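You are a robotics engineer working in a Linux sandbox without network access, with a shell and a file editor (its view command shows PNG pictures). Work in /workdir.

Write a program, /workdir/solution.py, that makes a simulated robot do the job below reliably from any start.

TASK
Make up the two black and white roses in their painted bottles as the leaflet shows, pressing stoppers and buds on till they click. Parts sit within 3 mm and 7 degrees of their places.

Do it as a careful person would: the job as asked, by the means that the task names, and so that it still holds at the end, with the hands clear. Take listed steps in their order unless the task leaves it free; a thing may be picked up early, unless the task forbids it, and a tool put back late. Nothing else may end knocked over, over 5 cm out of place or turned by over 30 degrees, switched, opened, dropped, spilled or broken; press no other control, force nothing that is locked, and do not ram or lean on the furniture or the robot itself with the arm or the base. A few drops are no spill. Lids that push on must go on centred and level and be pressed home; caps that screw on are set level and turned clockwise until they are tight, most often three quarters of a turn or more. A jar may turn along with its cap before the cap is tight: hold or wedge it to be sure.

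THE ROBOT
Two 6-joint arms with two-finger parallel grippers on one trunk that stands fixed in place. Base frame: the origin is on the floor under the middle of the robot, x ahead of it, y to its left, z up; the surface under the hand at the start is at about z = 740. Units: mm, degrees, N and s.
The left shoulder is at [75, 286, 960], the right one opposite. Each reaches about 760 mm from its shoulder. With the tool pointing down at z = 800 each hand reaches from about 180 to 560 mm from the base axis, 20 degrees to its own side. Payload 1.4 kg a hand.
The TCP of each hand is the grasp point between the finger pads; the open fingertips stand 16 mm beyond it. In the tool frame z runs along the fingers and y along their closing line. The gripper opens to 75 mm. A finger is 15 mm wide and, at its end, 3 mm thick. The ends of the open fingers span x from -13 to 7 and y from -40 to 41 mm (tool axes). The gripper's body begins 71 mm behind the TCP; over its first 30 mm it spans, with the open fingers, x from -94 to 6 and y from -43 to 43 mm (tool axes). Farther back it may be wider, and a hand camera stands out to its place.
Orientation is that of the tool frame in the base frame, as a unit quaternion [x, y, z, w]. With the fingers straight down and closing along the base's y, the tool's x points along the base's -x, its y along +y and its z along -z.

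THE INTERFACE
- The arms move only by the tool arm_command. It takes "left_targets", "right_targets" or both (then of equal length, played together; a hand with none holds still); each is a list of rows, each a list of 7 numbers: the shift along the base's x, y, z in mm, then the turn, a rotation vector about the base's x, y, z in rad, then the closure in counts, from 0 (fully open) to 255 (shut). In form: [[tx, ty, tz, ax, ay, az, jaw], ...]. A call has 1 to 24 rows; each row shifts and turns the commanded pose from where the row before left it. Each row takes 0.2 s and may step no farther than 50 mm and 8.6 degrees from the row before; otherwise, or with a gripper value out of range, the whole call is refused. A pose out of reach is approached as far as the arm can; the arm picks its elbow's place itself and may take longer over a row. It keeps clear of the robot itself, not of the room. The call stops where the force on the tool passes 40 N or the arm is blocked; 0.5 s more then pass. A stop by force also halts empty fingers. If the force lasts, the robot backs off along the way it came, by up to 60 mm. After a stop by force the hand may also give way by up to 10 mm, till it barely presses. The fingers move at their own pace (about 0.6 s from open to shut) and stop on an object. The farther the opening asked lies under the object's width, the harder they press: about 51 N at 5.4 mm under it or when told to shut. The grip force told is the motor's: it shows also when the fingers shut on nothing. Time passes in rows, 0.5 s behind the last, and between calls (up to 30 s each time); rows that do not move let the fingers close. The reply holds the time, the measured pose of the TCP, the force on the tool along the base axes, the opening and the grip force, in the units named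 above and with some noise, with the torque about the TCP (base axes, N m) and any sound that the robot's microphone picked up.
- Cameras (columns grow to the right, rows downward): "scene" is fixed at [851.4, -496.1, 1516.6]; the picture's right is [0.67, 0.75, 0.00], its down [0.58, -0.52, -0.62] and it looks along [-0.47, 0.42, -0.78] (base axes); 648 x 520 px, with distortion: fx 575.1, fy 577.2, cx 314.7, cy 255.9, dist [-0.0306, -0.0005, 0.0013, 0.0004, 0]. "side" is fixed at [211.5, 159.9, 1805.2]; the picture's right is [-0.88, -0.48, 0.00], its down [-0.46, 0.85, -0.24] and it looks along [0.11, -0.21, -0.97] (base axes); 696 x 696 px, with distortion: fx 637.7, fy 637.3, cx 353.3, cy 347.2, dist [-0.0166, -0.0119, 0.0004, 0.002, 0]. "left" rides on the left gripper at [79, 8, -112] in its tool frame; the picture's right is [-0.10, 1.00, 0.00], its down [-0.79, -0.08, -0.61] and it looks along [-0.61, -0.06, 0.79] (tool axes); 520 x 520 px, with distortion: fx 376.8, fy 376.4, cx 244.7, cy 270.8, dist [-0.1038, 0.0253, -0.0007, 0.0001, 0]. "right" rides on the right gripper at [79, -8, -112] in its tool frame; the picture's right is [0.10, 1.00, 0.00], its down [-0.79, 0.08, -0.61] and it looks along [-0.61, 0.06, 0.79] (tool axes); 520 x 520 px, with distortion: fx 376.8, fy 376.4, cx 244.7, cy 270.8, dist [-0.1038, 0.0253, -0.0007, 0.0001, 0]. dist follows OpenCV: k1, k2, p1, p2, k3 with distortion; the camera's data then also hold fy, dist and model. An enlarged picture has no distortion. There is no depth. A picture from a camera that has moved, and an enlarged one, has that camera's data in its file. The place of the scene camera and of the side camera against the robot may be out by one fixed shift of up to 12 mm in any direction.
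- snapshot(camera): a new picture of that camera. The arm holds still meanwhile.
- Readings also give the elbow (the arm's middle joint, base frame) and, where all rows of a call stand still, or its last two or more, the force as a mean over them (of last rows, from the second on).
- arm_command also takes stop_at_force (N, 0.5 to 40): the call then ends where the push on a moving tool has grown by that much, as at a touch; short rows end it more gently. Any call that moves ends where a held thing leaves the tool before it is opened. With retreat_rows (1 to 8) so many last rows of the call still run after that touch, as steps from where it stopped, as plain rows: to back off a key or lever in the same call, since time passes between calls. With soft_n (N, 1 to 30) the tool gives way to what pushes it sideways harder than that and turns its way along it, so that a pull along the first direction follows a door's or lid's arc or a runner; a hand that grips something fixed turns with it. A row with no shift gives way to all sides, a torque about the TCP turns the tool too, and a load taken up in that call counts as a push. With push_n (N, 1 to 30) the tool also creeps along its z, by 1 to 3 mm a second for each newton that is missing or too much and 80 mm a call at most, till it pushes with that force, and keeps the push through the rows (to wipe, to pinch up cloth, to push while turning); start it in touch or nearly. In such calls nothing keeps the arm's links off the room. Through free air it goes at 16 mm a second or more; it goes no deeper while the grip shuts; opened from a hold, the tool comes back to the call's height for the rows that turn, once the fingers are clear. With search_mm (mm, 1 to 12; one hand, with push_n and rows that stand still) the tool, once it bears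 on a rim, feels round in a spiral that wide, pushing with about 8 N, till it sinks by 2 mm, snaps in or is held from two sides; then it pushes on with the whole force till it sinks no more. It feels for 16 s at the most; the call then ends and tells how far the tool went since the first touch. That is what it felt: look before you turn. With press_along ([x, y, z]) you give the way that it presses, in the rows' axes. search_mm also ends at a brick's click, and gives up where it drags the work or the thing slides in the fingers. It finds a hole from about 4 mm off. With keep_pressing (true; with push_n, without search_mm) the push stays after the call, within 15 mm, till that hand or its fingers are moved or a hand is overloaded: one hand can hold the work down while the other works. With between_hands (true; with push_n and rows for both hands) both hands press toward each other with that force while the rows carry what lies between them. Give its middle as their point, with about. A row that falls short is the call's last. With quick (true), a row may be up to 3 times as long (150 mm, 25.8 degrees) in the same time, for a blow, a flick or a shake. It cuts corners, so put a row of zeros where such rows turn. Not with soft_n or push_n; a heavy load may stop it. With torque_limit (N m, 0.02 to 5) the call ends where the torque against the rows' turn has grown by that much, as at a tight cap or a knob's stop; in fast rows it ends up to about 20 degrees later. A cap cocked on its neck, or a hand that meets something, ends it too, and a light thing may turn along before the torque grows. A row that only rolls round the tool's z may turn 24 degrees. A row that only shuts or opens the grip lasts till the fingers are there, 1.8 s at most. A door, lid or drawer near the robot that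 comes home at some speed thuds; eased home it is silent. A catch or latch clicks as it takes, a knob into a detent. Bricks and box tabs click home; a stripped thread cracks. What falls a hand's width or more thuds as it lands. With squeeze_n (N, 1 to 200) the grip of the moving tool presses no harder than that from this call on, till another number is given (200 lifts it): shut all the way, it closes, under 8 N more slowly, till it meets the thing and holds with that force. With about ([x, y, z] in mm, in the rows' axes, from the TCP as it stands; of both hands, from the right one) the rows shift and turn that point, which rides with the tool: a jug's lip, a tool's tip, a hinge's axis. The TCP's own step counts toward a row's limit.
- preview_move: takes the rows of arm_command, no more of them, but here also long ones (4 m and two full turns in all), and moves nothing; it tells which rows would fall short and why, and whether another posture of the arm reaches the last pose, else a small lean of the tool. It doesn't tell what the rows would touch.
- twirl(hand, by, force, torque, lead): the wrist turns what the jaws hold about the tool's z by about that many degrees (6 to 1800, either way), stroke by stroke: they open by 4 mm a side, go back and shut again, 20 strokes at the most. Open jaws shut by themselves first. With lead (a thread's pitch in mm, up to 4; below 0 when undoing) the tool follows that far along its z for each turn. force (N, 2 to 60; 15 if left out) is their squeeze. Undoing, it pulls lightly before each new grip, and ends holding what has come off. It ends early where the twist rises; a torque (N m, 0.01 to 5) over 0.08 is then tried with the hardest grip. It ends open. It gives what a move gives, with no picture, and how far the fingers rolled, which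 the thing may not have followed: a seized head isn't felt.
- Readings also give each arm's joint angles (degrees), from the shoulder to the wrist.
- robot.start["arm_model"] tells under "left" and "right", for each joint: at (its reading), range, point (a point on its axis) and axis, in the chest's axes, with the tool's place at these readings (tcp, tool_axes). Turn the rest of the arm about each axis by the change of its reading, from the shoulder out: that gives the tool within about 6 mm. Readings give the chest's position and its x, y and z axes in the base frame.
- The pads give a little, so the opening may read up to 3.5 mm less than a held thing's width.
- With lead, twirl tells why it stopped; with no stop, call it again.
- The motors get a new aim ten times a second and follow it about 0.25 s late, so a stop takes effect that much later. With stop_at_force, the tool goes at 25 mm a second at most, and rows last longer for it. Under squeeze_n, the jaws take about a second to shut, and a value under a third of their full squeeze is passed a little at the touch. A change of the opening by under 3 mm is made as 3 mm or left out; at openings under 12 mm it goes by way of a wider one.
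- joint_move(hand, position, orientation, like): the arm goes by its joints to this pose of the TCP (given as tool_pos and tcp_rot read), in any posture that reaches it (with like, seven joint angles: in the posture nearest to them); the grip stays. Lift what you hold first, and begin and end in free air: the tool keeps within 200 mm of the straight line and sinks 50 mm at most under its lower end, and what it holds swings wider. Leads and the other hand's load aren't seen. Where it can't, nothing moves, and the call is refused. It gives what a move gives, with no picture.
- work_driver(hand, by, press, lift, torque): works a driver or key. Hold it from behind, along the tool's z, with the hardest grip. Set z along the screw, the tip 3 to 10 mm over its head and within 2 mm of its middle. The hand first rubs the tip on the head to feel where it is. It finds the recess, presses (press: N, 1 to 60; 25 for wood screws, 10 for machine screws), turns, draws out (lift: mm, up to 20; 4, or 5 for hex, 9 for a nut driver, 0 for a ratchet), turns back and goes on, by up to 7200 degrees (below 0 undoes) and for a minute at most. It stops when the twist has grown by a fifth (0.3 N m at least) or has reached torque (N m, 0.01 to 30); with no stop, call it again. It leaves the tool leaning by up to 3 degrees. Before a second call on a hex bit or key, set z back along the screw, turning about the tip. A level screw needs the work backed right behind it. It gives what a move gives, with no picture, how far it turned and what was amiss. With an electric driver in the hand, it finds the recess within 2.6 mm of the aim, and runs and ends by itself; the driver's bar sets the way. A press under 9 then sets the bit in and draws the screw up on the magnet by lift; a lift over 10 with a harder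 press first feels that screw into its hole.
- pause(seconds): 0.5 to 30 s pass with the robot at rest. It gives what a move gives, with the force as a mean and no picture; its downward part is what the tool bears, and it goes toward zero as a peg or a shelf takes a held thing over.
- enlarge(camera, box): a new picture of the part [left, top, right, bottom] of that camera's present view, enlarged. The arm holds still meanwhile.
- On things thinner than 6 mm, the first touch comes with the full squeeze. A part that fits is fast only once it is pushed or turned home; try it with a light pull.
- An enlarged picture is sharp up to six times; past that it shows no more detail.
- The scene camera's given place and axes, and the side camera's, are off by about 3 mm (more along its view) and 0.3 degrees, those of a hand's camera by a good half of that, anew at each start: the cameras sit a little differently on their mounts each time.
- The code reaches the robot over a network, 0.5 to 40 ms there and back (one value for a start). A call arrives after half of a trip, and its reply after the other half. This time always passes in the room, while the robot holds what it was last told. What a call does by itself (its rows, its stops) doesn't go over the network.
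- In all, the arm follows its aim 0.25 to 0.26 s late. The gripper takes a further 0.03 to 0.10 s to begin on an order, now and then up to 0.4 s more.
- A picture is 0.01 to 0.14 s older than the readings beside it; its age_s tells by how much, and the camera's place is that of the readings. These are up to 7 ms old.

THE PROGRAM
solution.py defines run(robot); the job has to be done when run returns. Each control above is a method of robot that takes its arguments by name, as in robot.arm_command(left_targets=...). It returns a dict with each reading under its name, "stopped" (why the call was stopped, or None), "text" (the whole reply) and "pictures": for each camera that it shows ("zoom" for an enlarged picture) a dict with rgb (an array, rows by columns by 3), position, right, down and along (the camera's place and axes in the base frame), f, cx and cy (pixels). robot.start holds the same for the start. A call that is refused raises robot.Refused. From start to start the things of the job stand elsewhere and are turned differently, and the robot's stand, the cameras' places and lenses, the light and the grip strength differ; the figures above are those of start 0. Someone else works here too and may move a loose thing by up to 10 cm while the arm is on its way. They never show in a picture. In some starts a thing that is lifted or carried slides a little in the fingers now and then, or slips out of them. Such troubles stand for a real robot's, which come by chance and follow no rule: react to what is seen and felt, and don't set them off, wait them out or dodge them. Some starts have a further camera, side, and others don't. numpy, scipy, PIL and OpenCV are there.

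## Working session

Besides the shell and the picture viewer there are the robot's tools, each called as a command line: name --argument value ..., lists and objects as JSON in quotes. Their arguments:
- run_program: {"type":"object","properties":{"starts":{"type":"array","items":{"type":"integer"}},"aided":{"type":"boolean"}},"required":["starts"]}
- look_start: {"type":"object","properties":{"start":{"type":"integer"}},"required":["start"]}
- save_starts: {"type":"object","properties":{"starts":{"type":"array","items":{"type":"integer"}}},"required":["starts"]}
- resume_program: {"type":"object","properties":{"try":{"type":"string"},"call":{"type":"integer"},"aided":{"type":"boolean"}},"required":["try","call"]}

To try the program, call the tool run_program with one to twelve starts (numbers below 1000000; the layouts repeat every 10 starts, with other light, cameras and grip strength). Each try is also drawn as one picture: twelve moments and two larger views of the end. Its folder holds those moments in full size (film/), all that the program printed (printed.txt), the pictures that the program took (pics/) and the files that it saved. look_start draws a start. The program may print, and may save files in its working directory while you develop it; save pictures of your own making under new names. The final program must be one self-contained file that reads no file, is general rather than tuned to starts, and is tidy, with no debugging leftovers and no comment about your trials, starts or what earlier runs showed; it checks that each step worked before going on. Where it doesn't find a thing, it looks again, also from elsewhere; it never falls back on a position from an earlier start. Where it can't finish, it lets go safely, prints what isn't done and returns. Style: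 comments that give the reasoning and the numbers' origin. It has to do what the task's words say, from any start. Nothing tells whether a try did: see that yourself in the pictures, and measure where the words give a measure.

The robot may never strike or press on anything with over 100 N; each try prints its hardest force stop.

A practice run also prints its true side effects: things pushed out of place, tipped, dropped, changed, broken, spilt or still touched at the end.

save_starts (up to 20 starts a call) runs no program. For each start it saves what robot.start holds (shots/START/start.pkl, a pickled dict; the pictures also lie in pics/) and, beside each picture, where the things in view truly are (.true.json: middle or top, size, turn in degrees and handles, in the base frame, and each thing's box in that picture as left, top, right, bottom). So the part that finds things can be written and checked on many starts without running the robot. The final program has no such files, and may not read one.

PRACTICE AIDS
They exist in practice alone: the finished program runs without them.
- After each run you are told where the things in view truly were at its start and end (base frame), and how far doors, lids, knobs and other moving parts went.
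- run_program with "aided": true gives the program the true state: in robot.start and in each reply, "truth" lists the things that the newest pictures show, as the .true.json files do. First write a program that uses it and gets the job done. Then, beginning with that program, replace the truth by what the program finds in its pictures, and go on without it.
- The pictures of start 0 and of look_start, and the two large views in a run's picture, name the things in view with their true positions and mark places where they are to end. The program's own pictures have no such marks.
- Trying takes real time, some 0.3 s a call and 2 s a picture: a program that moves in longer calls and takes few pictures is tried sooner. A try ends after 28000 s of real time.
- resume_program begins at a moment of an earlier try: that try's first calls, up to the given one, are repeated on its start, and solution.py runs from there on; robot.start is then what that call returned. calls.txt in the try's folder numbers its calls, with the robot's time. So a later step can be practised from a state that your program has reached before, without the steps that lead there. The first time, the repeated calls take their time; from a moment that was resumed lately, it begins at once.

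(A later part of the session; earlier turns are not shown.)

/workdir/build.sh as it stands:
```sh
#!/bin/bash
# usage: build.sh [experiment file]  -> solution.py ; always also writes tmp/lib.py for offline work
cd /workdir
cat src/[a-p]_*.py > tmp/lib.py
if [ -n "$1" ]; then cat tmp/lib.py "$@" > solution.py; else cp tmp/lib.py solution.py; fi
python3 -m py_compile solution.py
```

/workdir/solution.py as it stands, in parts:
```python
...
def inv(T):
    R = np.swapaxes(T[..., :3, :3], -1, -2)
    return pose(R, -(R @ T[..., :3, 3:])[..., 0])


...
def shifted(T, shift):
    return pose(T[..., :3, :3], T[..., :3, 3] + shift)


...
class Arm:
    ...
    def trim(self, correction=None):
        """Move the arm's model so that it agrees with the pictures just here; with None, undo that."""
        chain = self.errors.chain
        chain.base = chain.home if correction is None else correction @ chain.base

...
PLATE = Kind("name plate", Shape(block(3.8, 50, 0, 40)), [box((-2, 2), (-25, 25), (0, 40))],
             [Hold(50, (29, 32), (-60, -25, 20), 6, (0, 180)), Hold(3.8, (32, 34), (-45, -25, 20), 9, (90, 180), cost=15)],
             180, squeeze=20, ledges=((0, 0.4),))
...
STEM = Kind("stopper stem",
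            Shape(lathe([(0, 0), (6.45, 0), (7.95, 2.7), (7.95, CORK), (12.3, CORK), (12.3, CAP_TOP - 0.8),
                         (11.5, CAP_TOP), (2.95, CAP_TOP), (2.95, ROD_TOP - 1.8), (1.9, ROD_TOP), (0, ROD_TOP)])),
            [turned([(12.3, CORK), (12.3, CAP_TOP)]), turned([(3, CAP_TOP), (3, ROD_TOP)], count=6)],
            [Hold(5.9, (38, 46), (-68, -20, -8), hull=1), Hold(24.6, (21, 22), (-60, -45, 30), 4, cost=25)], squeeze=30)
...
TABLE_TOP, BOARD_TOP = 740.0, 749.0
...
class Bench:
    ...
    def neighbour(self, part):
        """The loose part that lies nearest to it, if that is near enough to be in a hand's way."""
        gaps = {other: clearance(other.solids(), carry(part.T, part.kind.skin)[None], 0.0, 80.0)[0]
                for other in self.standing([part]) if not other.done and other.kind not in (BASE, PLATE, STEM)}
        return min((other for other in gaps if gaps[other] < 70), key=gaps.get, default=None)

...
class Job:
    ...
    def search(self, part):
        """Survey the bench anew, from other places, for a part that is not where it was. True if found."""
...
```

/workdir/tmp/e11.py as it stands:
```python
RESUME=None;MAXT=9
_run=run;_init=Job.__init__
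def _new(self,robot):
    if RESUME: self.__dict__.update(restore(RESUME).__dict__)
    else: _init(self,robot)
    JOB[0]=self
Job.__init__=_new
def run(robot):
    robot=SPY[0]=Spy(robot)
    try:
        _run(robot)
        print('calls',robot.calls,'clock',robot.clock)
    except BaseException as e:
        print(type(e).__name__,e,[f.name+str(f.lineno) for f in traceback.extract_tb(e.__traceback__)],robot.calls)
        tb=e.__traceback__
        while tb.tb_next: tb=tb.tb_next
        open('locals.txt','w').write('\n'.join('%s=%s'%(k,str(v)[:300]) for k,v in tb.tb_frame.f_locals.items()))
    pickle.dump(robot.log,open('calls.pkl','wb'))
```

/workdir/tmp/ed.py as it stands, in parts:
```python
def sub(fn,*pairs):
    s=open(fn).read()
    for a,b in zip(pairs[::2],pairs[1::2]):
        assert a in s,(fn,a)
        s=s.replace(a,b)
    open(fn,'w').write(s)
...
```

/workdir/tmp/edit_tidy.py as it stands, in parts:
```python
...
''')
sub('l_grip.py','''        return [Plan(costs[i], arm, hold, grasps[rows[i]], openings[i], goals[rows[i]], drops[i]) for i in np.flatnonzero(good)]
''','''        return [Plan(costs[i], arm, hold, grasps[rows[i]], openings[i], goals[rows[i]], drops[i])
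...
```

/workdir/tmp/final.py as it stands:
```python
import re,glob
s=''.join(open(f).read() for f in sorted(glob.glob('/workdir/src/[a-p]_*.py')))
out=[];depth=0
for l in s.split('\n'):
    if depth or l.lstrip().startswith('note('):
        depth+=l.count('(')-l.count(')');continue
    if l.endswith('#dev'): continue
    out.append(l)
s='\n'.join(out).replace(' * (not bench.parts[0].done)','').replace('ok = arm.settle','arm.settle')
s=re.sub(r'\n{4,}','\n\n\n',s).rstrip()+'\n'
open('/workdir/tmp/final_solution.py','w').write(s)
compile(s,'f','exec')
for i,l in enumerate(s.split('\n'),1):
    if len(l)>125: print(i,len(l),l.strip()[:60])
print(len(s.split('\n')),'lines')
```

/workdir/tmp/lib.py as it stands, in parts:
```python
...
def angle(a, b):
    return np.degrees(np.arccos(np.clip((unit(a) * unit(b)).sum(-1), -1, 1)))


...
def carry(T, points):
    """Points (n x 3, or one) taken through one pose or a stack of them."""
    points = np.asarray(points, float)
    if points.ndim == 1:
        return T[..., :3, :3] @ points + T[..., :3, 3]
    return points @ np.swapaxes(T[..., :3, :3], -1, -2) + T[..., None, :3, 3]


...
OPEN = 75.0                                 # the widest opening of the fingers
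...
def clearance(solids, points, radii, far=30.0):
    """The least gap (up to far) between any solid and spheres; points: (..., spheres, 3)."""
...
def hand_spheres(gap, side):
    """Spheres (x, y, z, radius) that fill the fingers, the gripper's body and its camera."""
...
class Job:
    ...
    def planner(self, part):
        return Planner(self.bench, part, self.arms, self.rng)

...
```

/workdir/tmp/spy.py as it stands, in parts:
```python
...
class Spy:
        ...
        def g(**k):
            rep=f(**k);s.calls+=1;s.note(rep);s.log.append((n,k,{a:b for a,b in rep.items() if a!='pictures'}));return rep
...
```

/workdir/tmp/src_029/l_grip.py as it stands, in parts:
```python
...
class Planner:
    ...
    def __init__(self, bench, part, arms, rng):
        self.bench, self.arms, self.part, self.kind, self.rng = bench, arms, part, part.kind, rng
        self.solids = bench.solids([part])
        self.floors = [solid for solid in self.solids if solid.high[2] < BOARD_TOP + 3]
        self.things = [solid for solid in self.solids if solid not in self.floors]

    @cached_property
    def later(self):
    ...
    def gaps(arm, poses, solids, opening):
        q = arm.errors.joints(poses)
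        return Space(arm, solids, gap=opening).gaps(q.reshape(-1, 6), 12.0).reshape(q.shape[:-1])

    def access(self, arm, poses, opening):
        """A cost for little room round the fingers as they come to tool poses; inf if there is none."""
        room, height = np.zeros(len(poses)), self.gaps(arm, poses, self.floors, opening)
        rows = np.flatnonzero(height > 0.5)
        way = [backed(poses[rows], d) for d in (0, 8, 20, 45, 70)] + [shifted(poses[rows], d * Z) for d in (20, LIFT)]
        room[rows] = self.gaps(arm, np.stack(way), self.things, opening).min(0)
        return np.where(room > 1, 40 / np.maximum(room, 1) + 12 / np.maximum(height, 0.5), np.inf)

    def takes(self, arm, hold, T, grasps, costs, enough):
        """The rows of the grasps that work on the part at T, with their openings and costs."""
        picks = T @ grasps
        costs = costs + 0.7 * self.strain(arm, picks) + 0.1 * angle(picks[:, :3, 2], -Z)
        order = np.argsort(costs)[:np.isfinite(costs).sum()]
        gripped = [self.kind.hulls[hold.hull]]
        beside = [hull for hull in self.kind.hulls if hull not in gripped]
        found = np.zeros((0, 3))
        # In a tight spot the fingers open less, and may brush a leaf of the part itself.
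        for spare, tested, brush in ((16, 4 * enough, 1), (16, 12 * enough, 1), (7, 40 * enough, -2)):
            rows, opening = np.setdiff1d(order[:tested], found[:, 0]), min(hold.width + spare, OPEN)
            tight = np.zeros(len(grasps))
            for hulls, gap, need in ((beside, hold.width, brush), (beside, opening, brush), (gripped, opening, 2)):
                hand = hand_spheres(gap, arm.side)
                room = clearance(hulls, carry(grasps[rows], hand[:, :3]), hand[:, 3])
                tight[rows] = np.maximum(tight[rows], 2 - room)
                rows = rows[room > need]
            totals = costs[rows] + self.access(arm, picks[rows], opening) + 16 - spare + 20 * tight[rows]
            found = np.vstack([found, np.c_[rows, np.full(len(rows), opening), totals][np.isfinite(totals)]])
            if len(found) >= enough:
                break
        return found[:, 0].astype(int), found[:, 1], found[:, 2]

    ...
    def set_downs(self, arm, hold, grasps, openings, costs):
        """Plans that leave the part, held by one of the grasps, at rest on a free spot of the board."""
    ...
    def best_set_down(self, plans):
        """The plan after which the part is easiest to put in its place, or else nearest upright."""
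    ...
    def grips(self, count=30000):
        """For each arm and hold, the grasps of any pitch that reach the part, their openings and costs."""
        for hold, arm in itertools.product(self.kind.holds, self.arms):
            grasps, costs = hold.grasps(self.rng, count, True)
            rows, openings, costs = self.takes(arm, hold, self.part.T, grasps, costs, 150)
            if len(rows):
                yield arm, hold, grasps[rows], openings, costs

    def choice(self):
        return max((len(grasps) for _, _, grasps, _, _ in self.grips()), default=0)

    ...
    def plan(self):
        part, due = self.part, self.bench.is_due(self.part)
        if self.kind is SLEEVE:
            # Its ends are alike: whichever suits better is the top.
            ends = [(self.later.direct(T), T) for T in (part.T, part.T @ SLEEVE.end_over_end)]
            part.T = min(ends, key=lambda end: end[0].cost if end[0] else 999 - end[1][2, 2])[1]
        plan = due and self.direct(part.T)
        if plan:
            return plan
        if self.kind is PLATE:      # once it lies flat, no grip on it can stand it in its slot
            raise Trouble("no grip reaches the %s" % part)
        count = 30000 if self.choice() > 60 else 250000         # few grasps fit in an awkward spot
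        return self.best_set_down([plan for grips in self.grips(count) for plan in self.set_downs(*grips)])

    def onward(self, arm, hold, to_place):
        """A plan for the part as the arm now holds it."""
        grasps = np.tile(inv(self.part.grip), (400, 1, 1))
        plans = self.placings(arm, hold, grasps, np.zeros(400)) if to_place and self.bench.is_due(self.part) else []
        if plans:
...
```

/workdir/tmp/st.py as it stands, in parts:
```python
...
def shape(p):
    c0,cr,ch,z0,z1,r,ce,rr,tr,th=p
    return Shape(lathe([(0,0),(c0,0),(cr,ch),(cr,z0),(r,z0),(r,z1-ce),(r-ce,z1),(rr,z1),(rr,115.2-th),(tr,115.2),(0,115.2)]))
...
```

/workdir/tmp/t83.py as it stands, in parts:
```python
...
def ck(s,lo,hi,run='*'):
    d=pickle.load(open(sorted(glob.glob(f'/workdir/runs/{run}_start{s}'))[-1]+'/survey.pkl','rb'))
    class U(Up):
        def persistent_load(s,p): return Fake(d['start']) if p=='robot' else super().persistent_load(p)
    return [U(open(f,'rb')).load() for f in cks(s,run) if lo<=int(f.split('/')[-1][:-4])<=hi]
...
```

View /workdir/tmp/a.png

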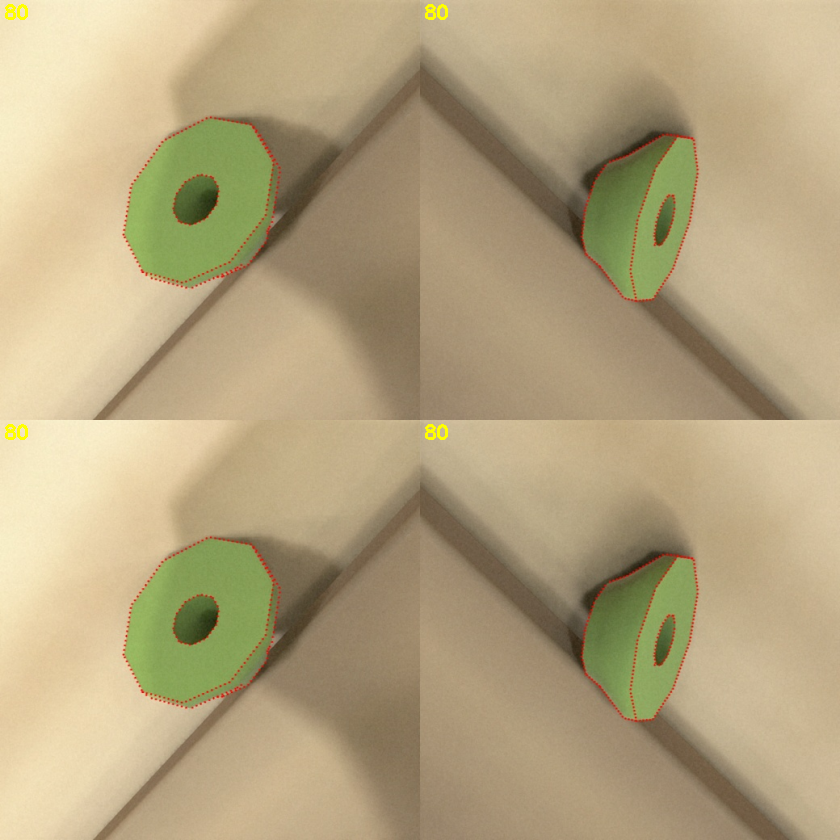

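```bash
cd /workdir/src && cat > ../tmp/edit_give.py <<'EOF'
from ed import *
sub('l_grip.py','''        self.things = [solid for solid in self.solids if solid not in self.floors]
''','''        self.things = [solid for solid in self.solids if solid not in self.floors]
        self.graze = 0.0        # mm by which the fingertips may seem to cut into the bench as they take it
''','''    def access(self, arm, poses, opening):
        """A cost for little room round the fingers as they come to tool poses; inf if there is none."""
        room, height = np.zeros(len(poses)), self.gaps(arm, poses, self.floors, opening)
''','''    def access(self, arm, poses, opening, graze=0.0):
        """A cost for little room round the fingers as they come to tool poses; inf if there is none."""
        room, height = np.zeros(len(poses)), self.gaps(arm, poses, self.floors, opening) + graze
''','''        found = np.zeros((0, 3))
''','''        # If it seems sunk into the bench, that is lower just here than the arms make it.
        graze = self.graze - np.clip(clearance(self.floors, carry(T, self.kind.rim)[None], 0.0)[0], -2, 0)
        found = np.zeros((0, 3))
''','''            rows, opening = np.setdiff1d(order[:tested], found[:, 0]), min(hold.width + spare, OPEN)
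            tight = np.zeros(len(grasps))
''','''            opening, tight = min(hold.width + spare, OPEN), np.zeros(len(grasps))
            tips = hand_spheres(opening, arm.side)[:6]
            rows = order[clearance(self.floors, carry(picks[order], tips[:, :3]), tips[:, 3]) + graze > 0.5]
            rows = np.setdiff1d(rows[:tested], found[:, 0])
''','''self.access(arm, picks[rows], opening) + 16''','''self.access(arm, picks[rows], opening, graze) + 16''',
'''        count = 30000 if self.choice() > 60 else 250000         # few grasps fit in an awkward spot
        return self.best_set_down([plan for grips in self.grips(count) for plan in self.set_downs(*grips)])
''','''        count = 30000 if self.choice() > 60 else 250000         # few grasps fit in an awkward spot
        for self.graze in (0.0, 1.5, 3.0):      # the arm is soft enough to rest a fingertip on the board
            plans = [plan for grips in self.grips(count) for plan in self.set_downs(*grips)]
            if plans:
                break
        return self.best_set_down(plans)
''')
EOF
PYTHONPATH=../tmp python3 ../tmp/edit_give.py && cd .. && ./build.sh tmp/spy.py tmp/e11.py && cd tmp && cat > t149.py <<'EOF'
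from t83 import *
np.set_printoptions(precision=1,suppress=True,linewidth=160)
for job,c in ck(148,753,791,'029'):
    p=next(p for p in job.bench.parts if not p.done)
    P=job.planner(p);t=time.time()
    try:
        pl=P.plan();g=p.T@pl.grasp
        print(c,p.middle,'cost %.0f'%pl.cost,pl.arm.name,pl.opening,pl.drop,'graze',P.graze,'floor gap %.1f'%P.gaps(pl.arm,g[None],P.floors,pl.opening)[0],'bite %.1f'%((carry(pl.grasp,16*Z)-9*Z)@pl.grasp[:3,2]),'skew %.0f'%(90-angle(pl.grasp[:3,1],Z)),'%.0fs'%(time.time()-t))
    except Trouble as e: print(c,e)
EOF
python3 t149.py
cd ..; for l in 0 1 2 3 4 5 6 7 8 9; do echo "== layout $l"; for d in runs/02[679]_start*$l; do grep -E " plan " $d/log.txt | awk -v d=${d#runs/} '{c=$0; sub(/.*cost=/,"",c); sub(/ .*/,"",c); if (c+0>45) print d, $1, $4, $5, $6, $7,$8,$9,$10,$11,$12,$13}' | cut -c1-140; done; done
```

```text
753 [264.3 129.  747. ] cost 35 left 38.1 None graze 0.0 floor gap 0.4 bite 0.5 skew 0 7s
758 [264.  128.3 747. ] cost 40 left 38.1 None graze 0.0 floor gap -0.2 bite 0.6 skew 0 7s
762 [262.4 129.2 748.4] cost 37 left 38.1 None graze 0.0 floor gap 1.5 bite 0.1 skew 0 7s
766 [263.6 129.2 747. ] cost 39 left 38.1 None graze 0.0 floor gap -1.0 bite 1.2 skew 0 7s
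771 [263.6 128.9 746.8] cost 42 right 38.1 None graze 0.0 floor gap -0.2 bite 0.5 skew 0 7s
776 [262.8 129.1 747.3] cost 32 left 38.1 None graze 0.0 floor gap 0.3 bite 0.9 skew 0 7s
781 [264.3 129.2 747.7] cost 33 left 38.1 None graze 0.0 floor gap 0.9 bite 0.6 skew 0 7s
786 [264.8 129.  747.5] cost 37 left 38.1 None graze 0.0 floor gap -0.2 bite 1.6 skew 0 7s
791 [264.2 128.7 747.5] cost 36 left 38.1 None graze 0.0 floor gap 0.4 bite 0.8 skew 0 6s
== layout 0
026_start60 1396 white bud arm=left pitch=-69.1 width=17.0 opening=24.0 drop=0.5 cost=59.2 goal=[426.8,-51.1,948.5] tilt=0.2
027_start70 1235 white bud arm=left pitch=-66.4 width=17.0 opening=24.0 drop=0.5 cost=66.7 goal=[428.4,-49.3,947.1] tilt=0.3
029_start140 1109 white medium cup arm=right pitch=34.2 width=42.7 opening=58.7 drop=6.5 cost=48.6 goal=[427.3,-52.5,932.5]
== layout 1
026_start61 86 black name plate arm=right pitch=-43.4 width=50.0 opening=57.0 drop=0.5 cost=47.8 goal=[394.9,-5.7,761.8]
026_start61 1277 black bud arm=left pitch=-54.7 width=17.0 opening=24.0 drop=0.5 cost=62.2 goal=[436.3,47.2,967.6] tilt=0.2
026_start61 1325 white bud arm=right pitch=-64.4 width=17.0 opening=33.0 drop=0.5 cost=86.1 goal=[439.5,-62.1,946.9] tilt=2.1
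027_start71 86 black name plate arm=left pitch=-33.6 width=50.0 opening=57.0 drop=0.5 cost=52.2 goal=[394.9,-5.7,761.8]
029_start161 890 black bud arm=left pitch=-59.6 width=17.0 opening=24.0 drop=0.5 cost=77.7 goal=[436.9,44.9,967.7] tilt=0.1
== layout 2
026_start62 1469 white bud arm=right pitch=-67.5 width=17.0 opening=33.0 drop=0.5 cost=45.1 goal=[412.5,-56.7,948.9] tilt=0.2
027_start72 132 pink bottle arm=left pitch=-121.9 width=45.4 opening=61.4 drop=None cost=51.7 goal=[362.5,-157.1,772.5] tilt=90.0
029_start142 332 pink bottle arm=left pitch=-126.6 width=45.4 opening=52.4 drop=None cost=52.1 goal=[350.1,-175.2,772.4] tilt=90.0
== layout 3
026_start53 142 pink bottle arm=left pitch=-53.5 width=45.4 opening=61.4 drop=None cost=49.4 goal=[434.7,234.3,749.4] tilt=0.0
026_start53 573 green leaf sprig arm=left pitch=-108.0 width=13.2 opening=20.2 drop=None cost=62.0 goal=[423.7,214.1,756.2]
026_start53 620 green leaf sprig arm=right pitch=-71.1 width=13.2 opening=20.2 drop=None cost=55.2 goal=[577.9,-138.7,754.6]
026_start63 154 pink bottle arm=left pitch=-54.0 width=45.4 opening=61.4 drop=0.5 cost=52.7 goal=[482.0,89.7,760.8] tilt=0.2
026_start63 780 green leaf sprig arm=left pitch=-111.5 width=13.2 opening=20.2 drop=None cost=61.1 goal=[427.4,214.7,756.2]
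026_start63 802 green leaf sprig arm=left pitch=-106.5 width=13.2 opening=20.2 drop=None cost=69.0 goal=[422.7,-115.3,756.3]
026_start63 1340 black medium cup arm=right pitch=-59.7 width=42.7 opening=49.7 drop=4.5 cost=65.5 goal=[482.1,89.5,952.1]
026_start63 1536 black bud arm=left pitch=-68.8 width=17.0 opening=33.0 drop=0.5 cost=48.3 goal=[482.2,89.4,967.3] tilt=0.5
027_start73 414 green leaf sprig arm=left pitch=-112.6 width=13.2 opening=20.2 drop=None cost=63.0 goal=[565.9,187.3,756.6]
027_start73 507 green leaf sprig arm=left pitch=-126.3 width=13.2 opening=20.2 drop=None cost=66.7 goal=[555.6,188.9,760.2]
027_start73 598 green leaf sprig arm=left pitch=-114.0 width=13.2 opening=20.2 drop=None cost=78.0 goal=[419.4,-123.3,756.4]
027_start83 146 pink bottle arm=left pitch=-56.6 width=45.4 opening=61.4 drop=None cost=52.5 goal=[436.1,236.8,749.5] tilt=0.0
027_start83 517 green leaf sprig arm=left pitch=-108.0 width=13.2 opening=20.2 drop=None cost=75.7 goal=[427.1,208.5,759.9]
027_start83 608 green leaf sprig arm=left pitch=-115.5 width=13.2 opening=20.2 drop=None cost=71.6 goal=[387.3,244.8,756.1]
027_start83 701 green leaf sprig arm=left pitch=-116.0 width=13.2 opening=20.2 drop=None cost=63.7 goal=[571.1,195.5,756.5]
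029_start143 546 green leaf sprig arm=left pitch=-111.8 width=13.2 opening=20.2 drop=None cost=73.8 goal=[429.5,255.6,759.9]
029_start143 572 green leaf sprig arm=left pitch=-68.2 width=13.2 opening=20.2 drop=None cost=45.7 goal=[415.3,212.2,756.2]
029_start143 594 green leaf sprig arm=left pitch=-47.3 width=13.2 opening=20.2 drop=0.5 cost=51.4 goal=[480.9,88.6,889.5]
029_start143 1336 black bud arm=right pitch=-69.8 width=17.0 opening=33.0 drop=0.5 cost=49.5 goal=[481.9,88.6,967.4] tilt=0.4
== layout 4
026_start64 1029 white bud arm=right pitch=-65.3 width=17.0 opening=33.0 drop=0.5 cost=45.8 goal=[444.7,-113.5,948.0] tilt=0.8
029_start144 1021 white bud arm=right pitch=-66.3 width=17.0 opening=24.0 drop=0.5 cost=51.7 goal=[444.1,-115.0,948.5] tilt=1.0
== layout 5
026_start65 87 black name plate arm=left pitch=-46.9 width=50.0 opening=57.0 drop=0.5 cost=60.2 goal=[445.7,45.2,761.8]
026_start65 565 green sleeve arm=left pitch=-58.5 width=12.5 opening=19.5 drop=0.5 cost=54.8 goal=[486.5,97.5,908.5] tilt=0.3
027_start75 89 black name plate arm=left pitch=-46.0 width=50.0 opening=57.0 drop=0.5 cost=74.3 goal=[446.2,45.2,761.7]
027_start75 526 green sleeve arm=left pitch=-96.1 width=12.5 opening=19.5 drop=None cost=51.3 goal=[439.1,197.7,755.4] tilt=90.0
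027_start75 568 green sleeve arm=left pitch=-63.3 width=12.5 opening=28.5 drop=0.5 cost=47.8 goal=[486.9,98.1,908.6] tilt=0.1
029_start145 90 black name plate arm=left pitch=-45.2 width=50.0 opening=57.0 drop=0.5 cost=54.6 goal=[445.9,45.9,761.7]
029_start145 559 green sleeve arm=left pitch=-64.1 width=12.5 opening=28.5 drop=0.5 cost=73.0 goal=[486.3,97.6,908.2] tilt=0.4
029_start145 1067 white bud arm=right pitch=-68.7 width=17.0 opening=33.0 drop=0.5 cost=45.9 goal=[487.7,-7.1,948.2] tilt=0.5
== layout 6
027_start76 956 white bud arm=right pitch=-69.9 width=17.0 opening=33.0 drop=0.5 cost=51.5 goal=[428.6,-57.2,948.8] tilt=0.4
029_start146 1106 white bud arm=right pitch=-69.3 width=17.0 opening=33.0 drop=0.5 cost=48.8 goal=[428.1,-58.4,948.0] tilt=0.1
== layout 7
027_start77 506 green leaf sprig arm=right pitch=-67.5 width=13.2 opening=20.2 drop=None cost=66.0 goal=[484.9,-234.4,754.2]
== layout 8
026_start68 177 pink bottle arm=left pitch=-93.4 width=45.4 opening=61.4 drop=None cost=50.6 goal=[295.0,226.5,772.1] tilt=90.0
026_start68 196 pink bottle arm=left pitch=-67.8 width=45.4 opening=61.4 drop=4.5 cost=45.2 goal=[421.9,97.3,760.9] tilt=0.1
029_start148 204 pink bottle arm=left pitch=-69.2 width=45.4 opening=61.4 drop=2.5 cost=48.7 goal=[420.5,96.8,760.8] tilt=0.0
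== layout 9
```

```bash
cd /workdir/tmp; cat dev.py | head -40; cat > t150.py <<'EOF'
# robustness of plan(): (a) pose noise on marginal states, (b) part moved by up to 10 cm
import sys,re
from t83 import *
np.set_printoptions(precision=0,suppress=True,linewidth=160)
rng=np.random.default_rng(int(sys.argv[2]))
states=[]
for d in sorted(glob.glob('/workdir/runs/02[679]_start*')):
    run,s=d.split('/')[-1].split('_start');last=None
    for l in open(d+'/log.txt'):
        w=l.split()
        if len(w)>2 and w[2]=='attempt': last=int(w[0]),' '.join(w[3:])
        if len(w)>2 and w[2]=='plan': states.append((run,int(s),*last,float(re.search(r'cost=([0-9.]+)',l)[1])))
mode=sys.argv[1]
if mode=='a': states=[s for s in states if s[-1]>38]
print(len(states),flush=True)
for i in rng.permutation(len(states)):
    run,s,c,name,cost=states[i]
    try: (job,_),=ck(s,c,c,run)
    except Exception as e: continue
    p=next((p for p in job.bench.parts if not p.done and str(p)==name),None)
    if p is None or p.T is None: continue
    for a in job.arms: a.trim()
    if mode=='a':
        m=p.middle;p.T=shifted(p.T,rng.normal(size=3)*[1.2,1.2,.8])
    else:
        if p.kind in (PLATE,STEM): continue
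        P=job.planner(p);T0=p.T
        for k in range(200):
            an=rng.uniform(0,6.283);T=shifted(T0,rng.uniform(30,100)*np.array([np.cos(an),np.sin(an),0]))
            pts=carry(T,p.kind.rim);onb=(np.abs(carry(inv(job.bench.board),pts)[:,:2]-[3.5,0])<[146.5,360]).all(1)
            if onb.any() and not onb.all(): continue
            T=shifted(T,((BOARD_TOP if onb.all() else TABLE_TOP)-pts[:,2].min())*Z);m=carry(T,p.shape.middle)
            if not(255<m[0]<680 and abs(m[1])<420): continue
            if clearance([x for x in P.things if x not in job.bench.clutter],carry(T,p.kind.skin)[None],0.0)[0]>8: break
        else: continue
        p.T=T
    t=time.time();P=job.planner(p)
    try:
        pl=P.plan();r='ok %.0f %s graze %s'%(pl.cost,pl.drop,P.graze)
    except Trouble as e: r='FAIL nb=%s'%job.bench.neighbour(p)
    print(run,s,c,name,p.middle,'tilt %.0f'%angle(p.T[:3,2],Z),'was %.0f'%cost,r,'%.0fs'%(time.time()-t),flush=True)
EOF
cp ../solution.py dev_sol.py; grep -n "solution.py" dev.py
```

```text
import os,sys,glob;os.environ['OPENBLAS_NUM_THREADS']='1'
exec(compile(open('/workdir/solution.py').read(),'/workdir/solution.py','exec'))
np.set_printoptions(precision=2,suppress=True,linewidth=200)
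def last(s='*',n=0): return sorted(glob.glob(f'/workdir/runs/*_start{s}'))[-1-n]
class Fake:
    def __init__(s,start): s.start=start
class FA:
    def __init__(s,name): s.name=name;s.q=s.slack=None;s.balance=np.ones(3)
    def solids(s): return []
def mkview(d,arms):
    v=View(dict(rgb=d['rgb'],f=d['K'][0,0],fy=d['K'][1,1],cx=d['K'][0,2],cy=d['K'][1,2]),d['T'],arms[d['arm']])
    v.q=d['q'];v.screens=[Solid(c) for c in d['screens']]
    return v
def sheet(ims,fn='a.png',cols=3):
    ims=list(ims)
    while len(ims)%cols: ims.append(ims[0]*0)
    cv2.imwrite('/workdir/tmp/'+fn,np.vstack([np.hstack(ims[i:i+cols]) for i in range(0,len(ims),cols)])[...,::-1])
def load(n,run='021'):
    d=pickle.load(open(glob.glob(f'/workdir/runs/{run}_start{n}/survey.pkl')[0],'rb'))
    arms={n:FA(n) for n in('left','right')};views=[mkview(v,arms) for v in d['views']];T=[];balance_colours(arms.values(),views)
    for t in d.get('truth',[]):
        if not any(u['name']==t['name'] and norm(np.array(u['centre'])-t['centre'])<8 for u in T): T.append(t)
    return d,views,d['P'],T
def cks(s,run='*'): return sorted(glob.glob(sorted(glob.glob(f'/workdir/runs/{run}_start{s}'))[-1]+'/ck/*.pkl'),key=lambda f:int(f.split('/')[-1][:-4]))
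2:exec(compile(open('/workdir/solution.py').read(),'/workdir/solution.py','exec'))
```

```bash
cd /workdir/tmp; (timeout 900 python3 t150.py a 1 > t150a.txt 2>&1 &) ; (timeout 900 python3 t150.py b 1 > t150b.txt 2>&1 &) ; sleep 560; wc -l t150a.txt t150b.txt; grep -h -E "FAIL|Error|graze [13]" t150a.txt; echo; grep -h -E "FAIL|Error|graze [13]" t150b.txt
```

```text
   77 t150a.txt
  310 t150b.txt
  387 total
026 65 80 black name plate [599.  46. 770.] tilt 0 was 60 FAIL nb=pink bottle 2s
027 75 81 black name plate [597.  46. 771.] tilt 1 was 74 FAIL nb=pink bottle 2s

029 142 752 green leaf sprig [ 304. -395.  755.] tilt 1 was 26 FAIL nb=None 42s
029 148 525 green leaf sprig [513. 417. 754.] tilt 0 was 9 FAIL nb=None 42s
026 68 1036 green calyx [ 620. -412.  745.] tilt 1 was 22 FAIL nb=None 14s
```

```bash
cd /workdir/tmp; wc -l t150a.txt t150b.txt; grep -h -E "FAIL|Error|graze [13]" t150a.txt; echo; grep -h -E "FAIL|Error|graze [13]" t150b.txt; ls ../shots/8/pics ../shots/8 | head -20
```

```text
   77 t150a.txt
  505 t150b.txt
  582 total
026 65 80 black name plate [599.  46. 770.] tilt 0 was 60 FAIL nb=pink bottle 2s
027 75 81 black name plate [597.  46. 771.] tilt 1 was 74 FAIL nb=pink bottle 2s

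029 142 752 green leaf sprig [ 304. -395.  755.] tilt 1 was 26 FAIL nb=None 42s
029 148 525 green leaf sprig [513. 417. 754.] tilt 0 was 9 FAIL nb=None 42s
026 68 1036 green calyx [ 620. -412.  745.] tilt 1 was 22 FAIL nb=None 14s
029 143 1377 white bud [ 597. -391.  749.] tilt 91 was 25 FAIL nb=None 26s
027 82 598 green leaf sprig [ 259. -414.  755.] tilt 1 was 18 FAIL nb=None 39s
../shots/8:
pics
start.pkl

../shots/8/pics:
000_left.json
000_left.png
000_left.true.json
000_right.json
000_right.png
000_right.true.json
000_scene.json
000_scene.png
000_scene.true.json
000_side.json
000_side.png
000_side.true.json
```

View /workdir/runs/029_start148/film.png

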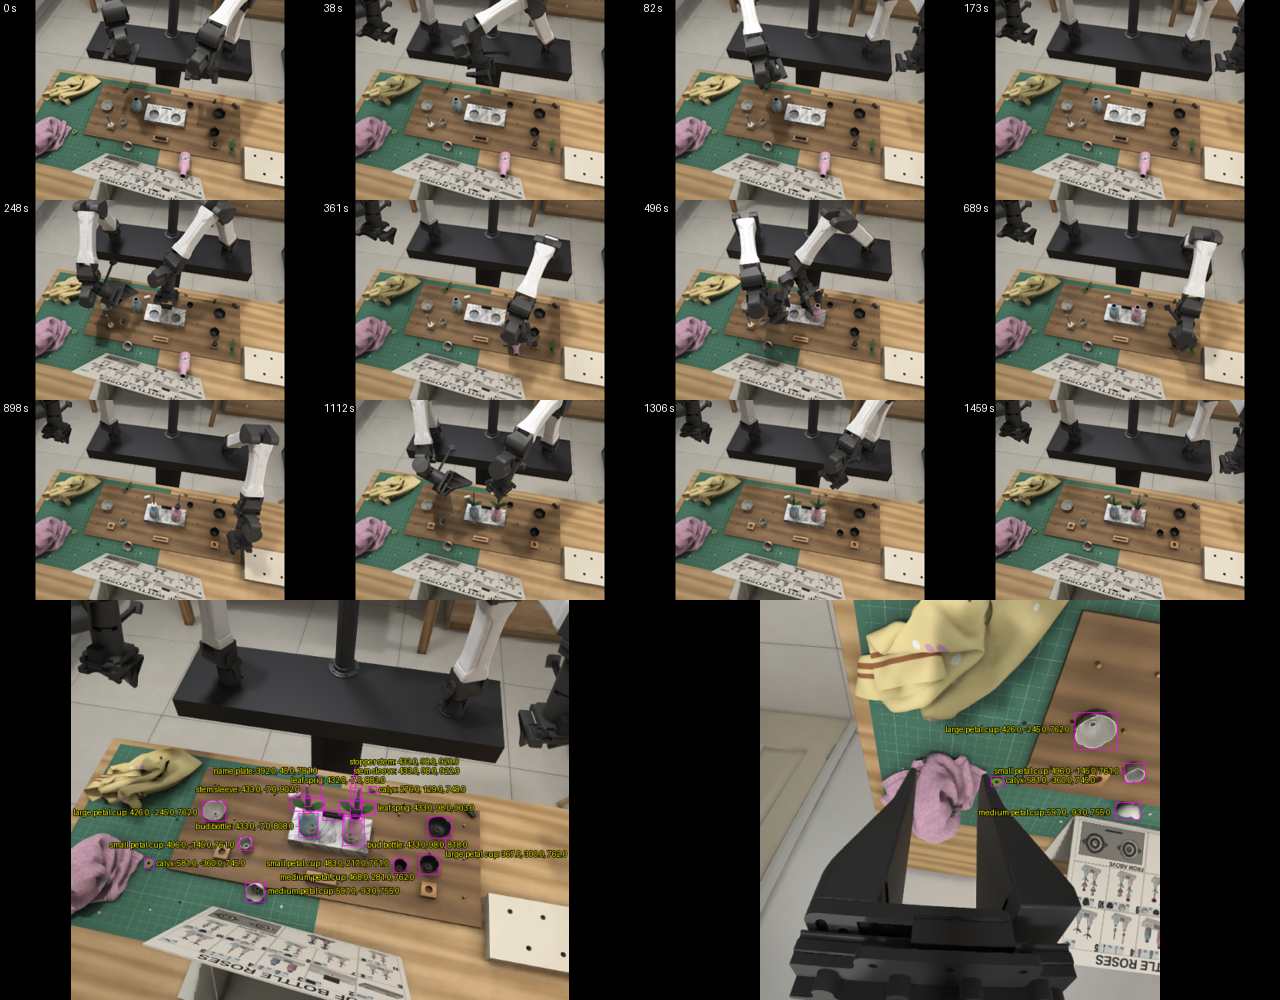

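```bash
cd /workdir; sed "s|^RESUME=None|RESUME='/workdir/runs/029_start148/ck/717.pkl'|" tmp/e11.py > tmp/e13.py; ./build.sh tmp/spy.py tmp/e13.py; sed -n 715,720p runs/029_start148/calls.txt | cut -c1-150; grep -n "RESUME=" solution.py
```

```text
715 1204.4 s arm_command
716 1204.5 s enlarge
717 1204.5 s enlarge
718 1209.4 s arm_command
719 1212.5 s arm_command
720 1212.5 s enlarge
2535:RESUME='/workdir/runs/029_start148/ck/717.pkl';MAXT=9
```

resume_program --try "029_start148" --call 717 --aided true

```text
start 148: the program ran to its end; ended at 2380 s after 636 calls; force stops 0; side effects: none; picture: runs/030_start148/film.png
truly, at the start (base frame, mm): bud bottle middle [646.0, 162.0, 784.0], turned 122.0 degrees; leaf sprig middle [525.0, 365.0, 763.0], turned 0.0 degrees; stem sleeve middle [616.0, -232.0, 754.0], turned 163.0 degrees; calyx middle [276.0, 129.0, 748.0], turned 107.0 degrees; large petal cup middle [426.0, -245.0, 762.0], turned -127.0 degrees; medium petal cup middle [468.0, 281.0, 762.0], turned 160.0 degrees; small petal cup middle [496.0, -145.0, 761.0], turned -115.0 degrees; bud bottle middle [408.0, -97.0, 796.0], turned -137.0 degrees; leaf sprig middle [299.0, -180.0, 763.0], turned 152.0 degrees; stem sleeve middle [296.0, 276.0, 763.0], turned -51.0 degrees; calyx middle [581.0, -360.0, 745.0], turned -173.0 degrees; large petal cup middle [367.0, 300.0, 762.0], turned -116.0 degrees; medium petal cup middle [597.0, -93.0, 755.0], turned 144.0 degrees; small petal cup middle [343.0, 156.0, 761.0], turned 116.0 degrees; name plate middle [545.0, 45.0, 772.0], turned -90.0 degrees; stopper stem middle [525.0, 285.0, 809.0], turned -90.0 degrees
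truly, at the end (base frame, mm): bud bottle middle [433.0, 98.0, 818.0], turned -153.0 degrees; leaf sprig middle [433.0, 98.0, 902.0], turned -91.0 degrees; stem sleeve middle [433.0, -7.0, 902.0], turned -131.0 degrees; calyx middle [433.0, 98.0, 941.0], turned -5.0 degrees; large petal cup middle [433.0, 98.0, 959.0], turned -13.0 degrees; medium petal cup middle [433.0, 98.0, 965.0], turned 74.0 degrees; small petal cup middle [433.0, 98.0, 971.0], turned 175.0 degrees; bud bottle middle [433.0, -7.0, 808.0], turned 129.0 degrees; leaf sprig middle [432.0, -7.0, 882.0], turned 90.0 degrees; stem sleeve middle [433.0, 98.0, 922.0], turned -13.0 degrees; calyx middle [433.0, -7.0, 921.0], turned -126.0 degrees; large petal cup middle [433.0, -7.0, 939.0], turned 135.0 degrees; medium petal cup middle [433.0, -7.0, 945.0], turned 147.0 degrees; small petal cup middle [432.0, -7.0, 951.0], turned 59.0 degrees; name plate middle [392.0, 45.0, 781.0], turned -90.0 degrees; stopper stem middle [433.0, 98.0, 920.0], turned -71.0 degrees
Trying again: the white medium cup is not where it should be
Both roses are made up.
calls 1353 clock 2380.4
```

```bash
cd /workdir; ./build.sh tmp/spy.py tmp/e11.py; python3 tmp/final.py; grep -n "RESUME=" solution.py; rm -rf tmp/src_031; cp -r src tmp/src_031
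```

```text
2430 lines
2535:RESUME=None;MAXT=9
```

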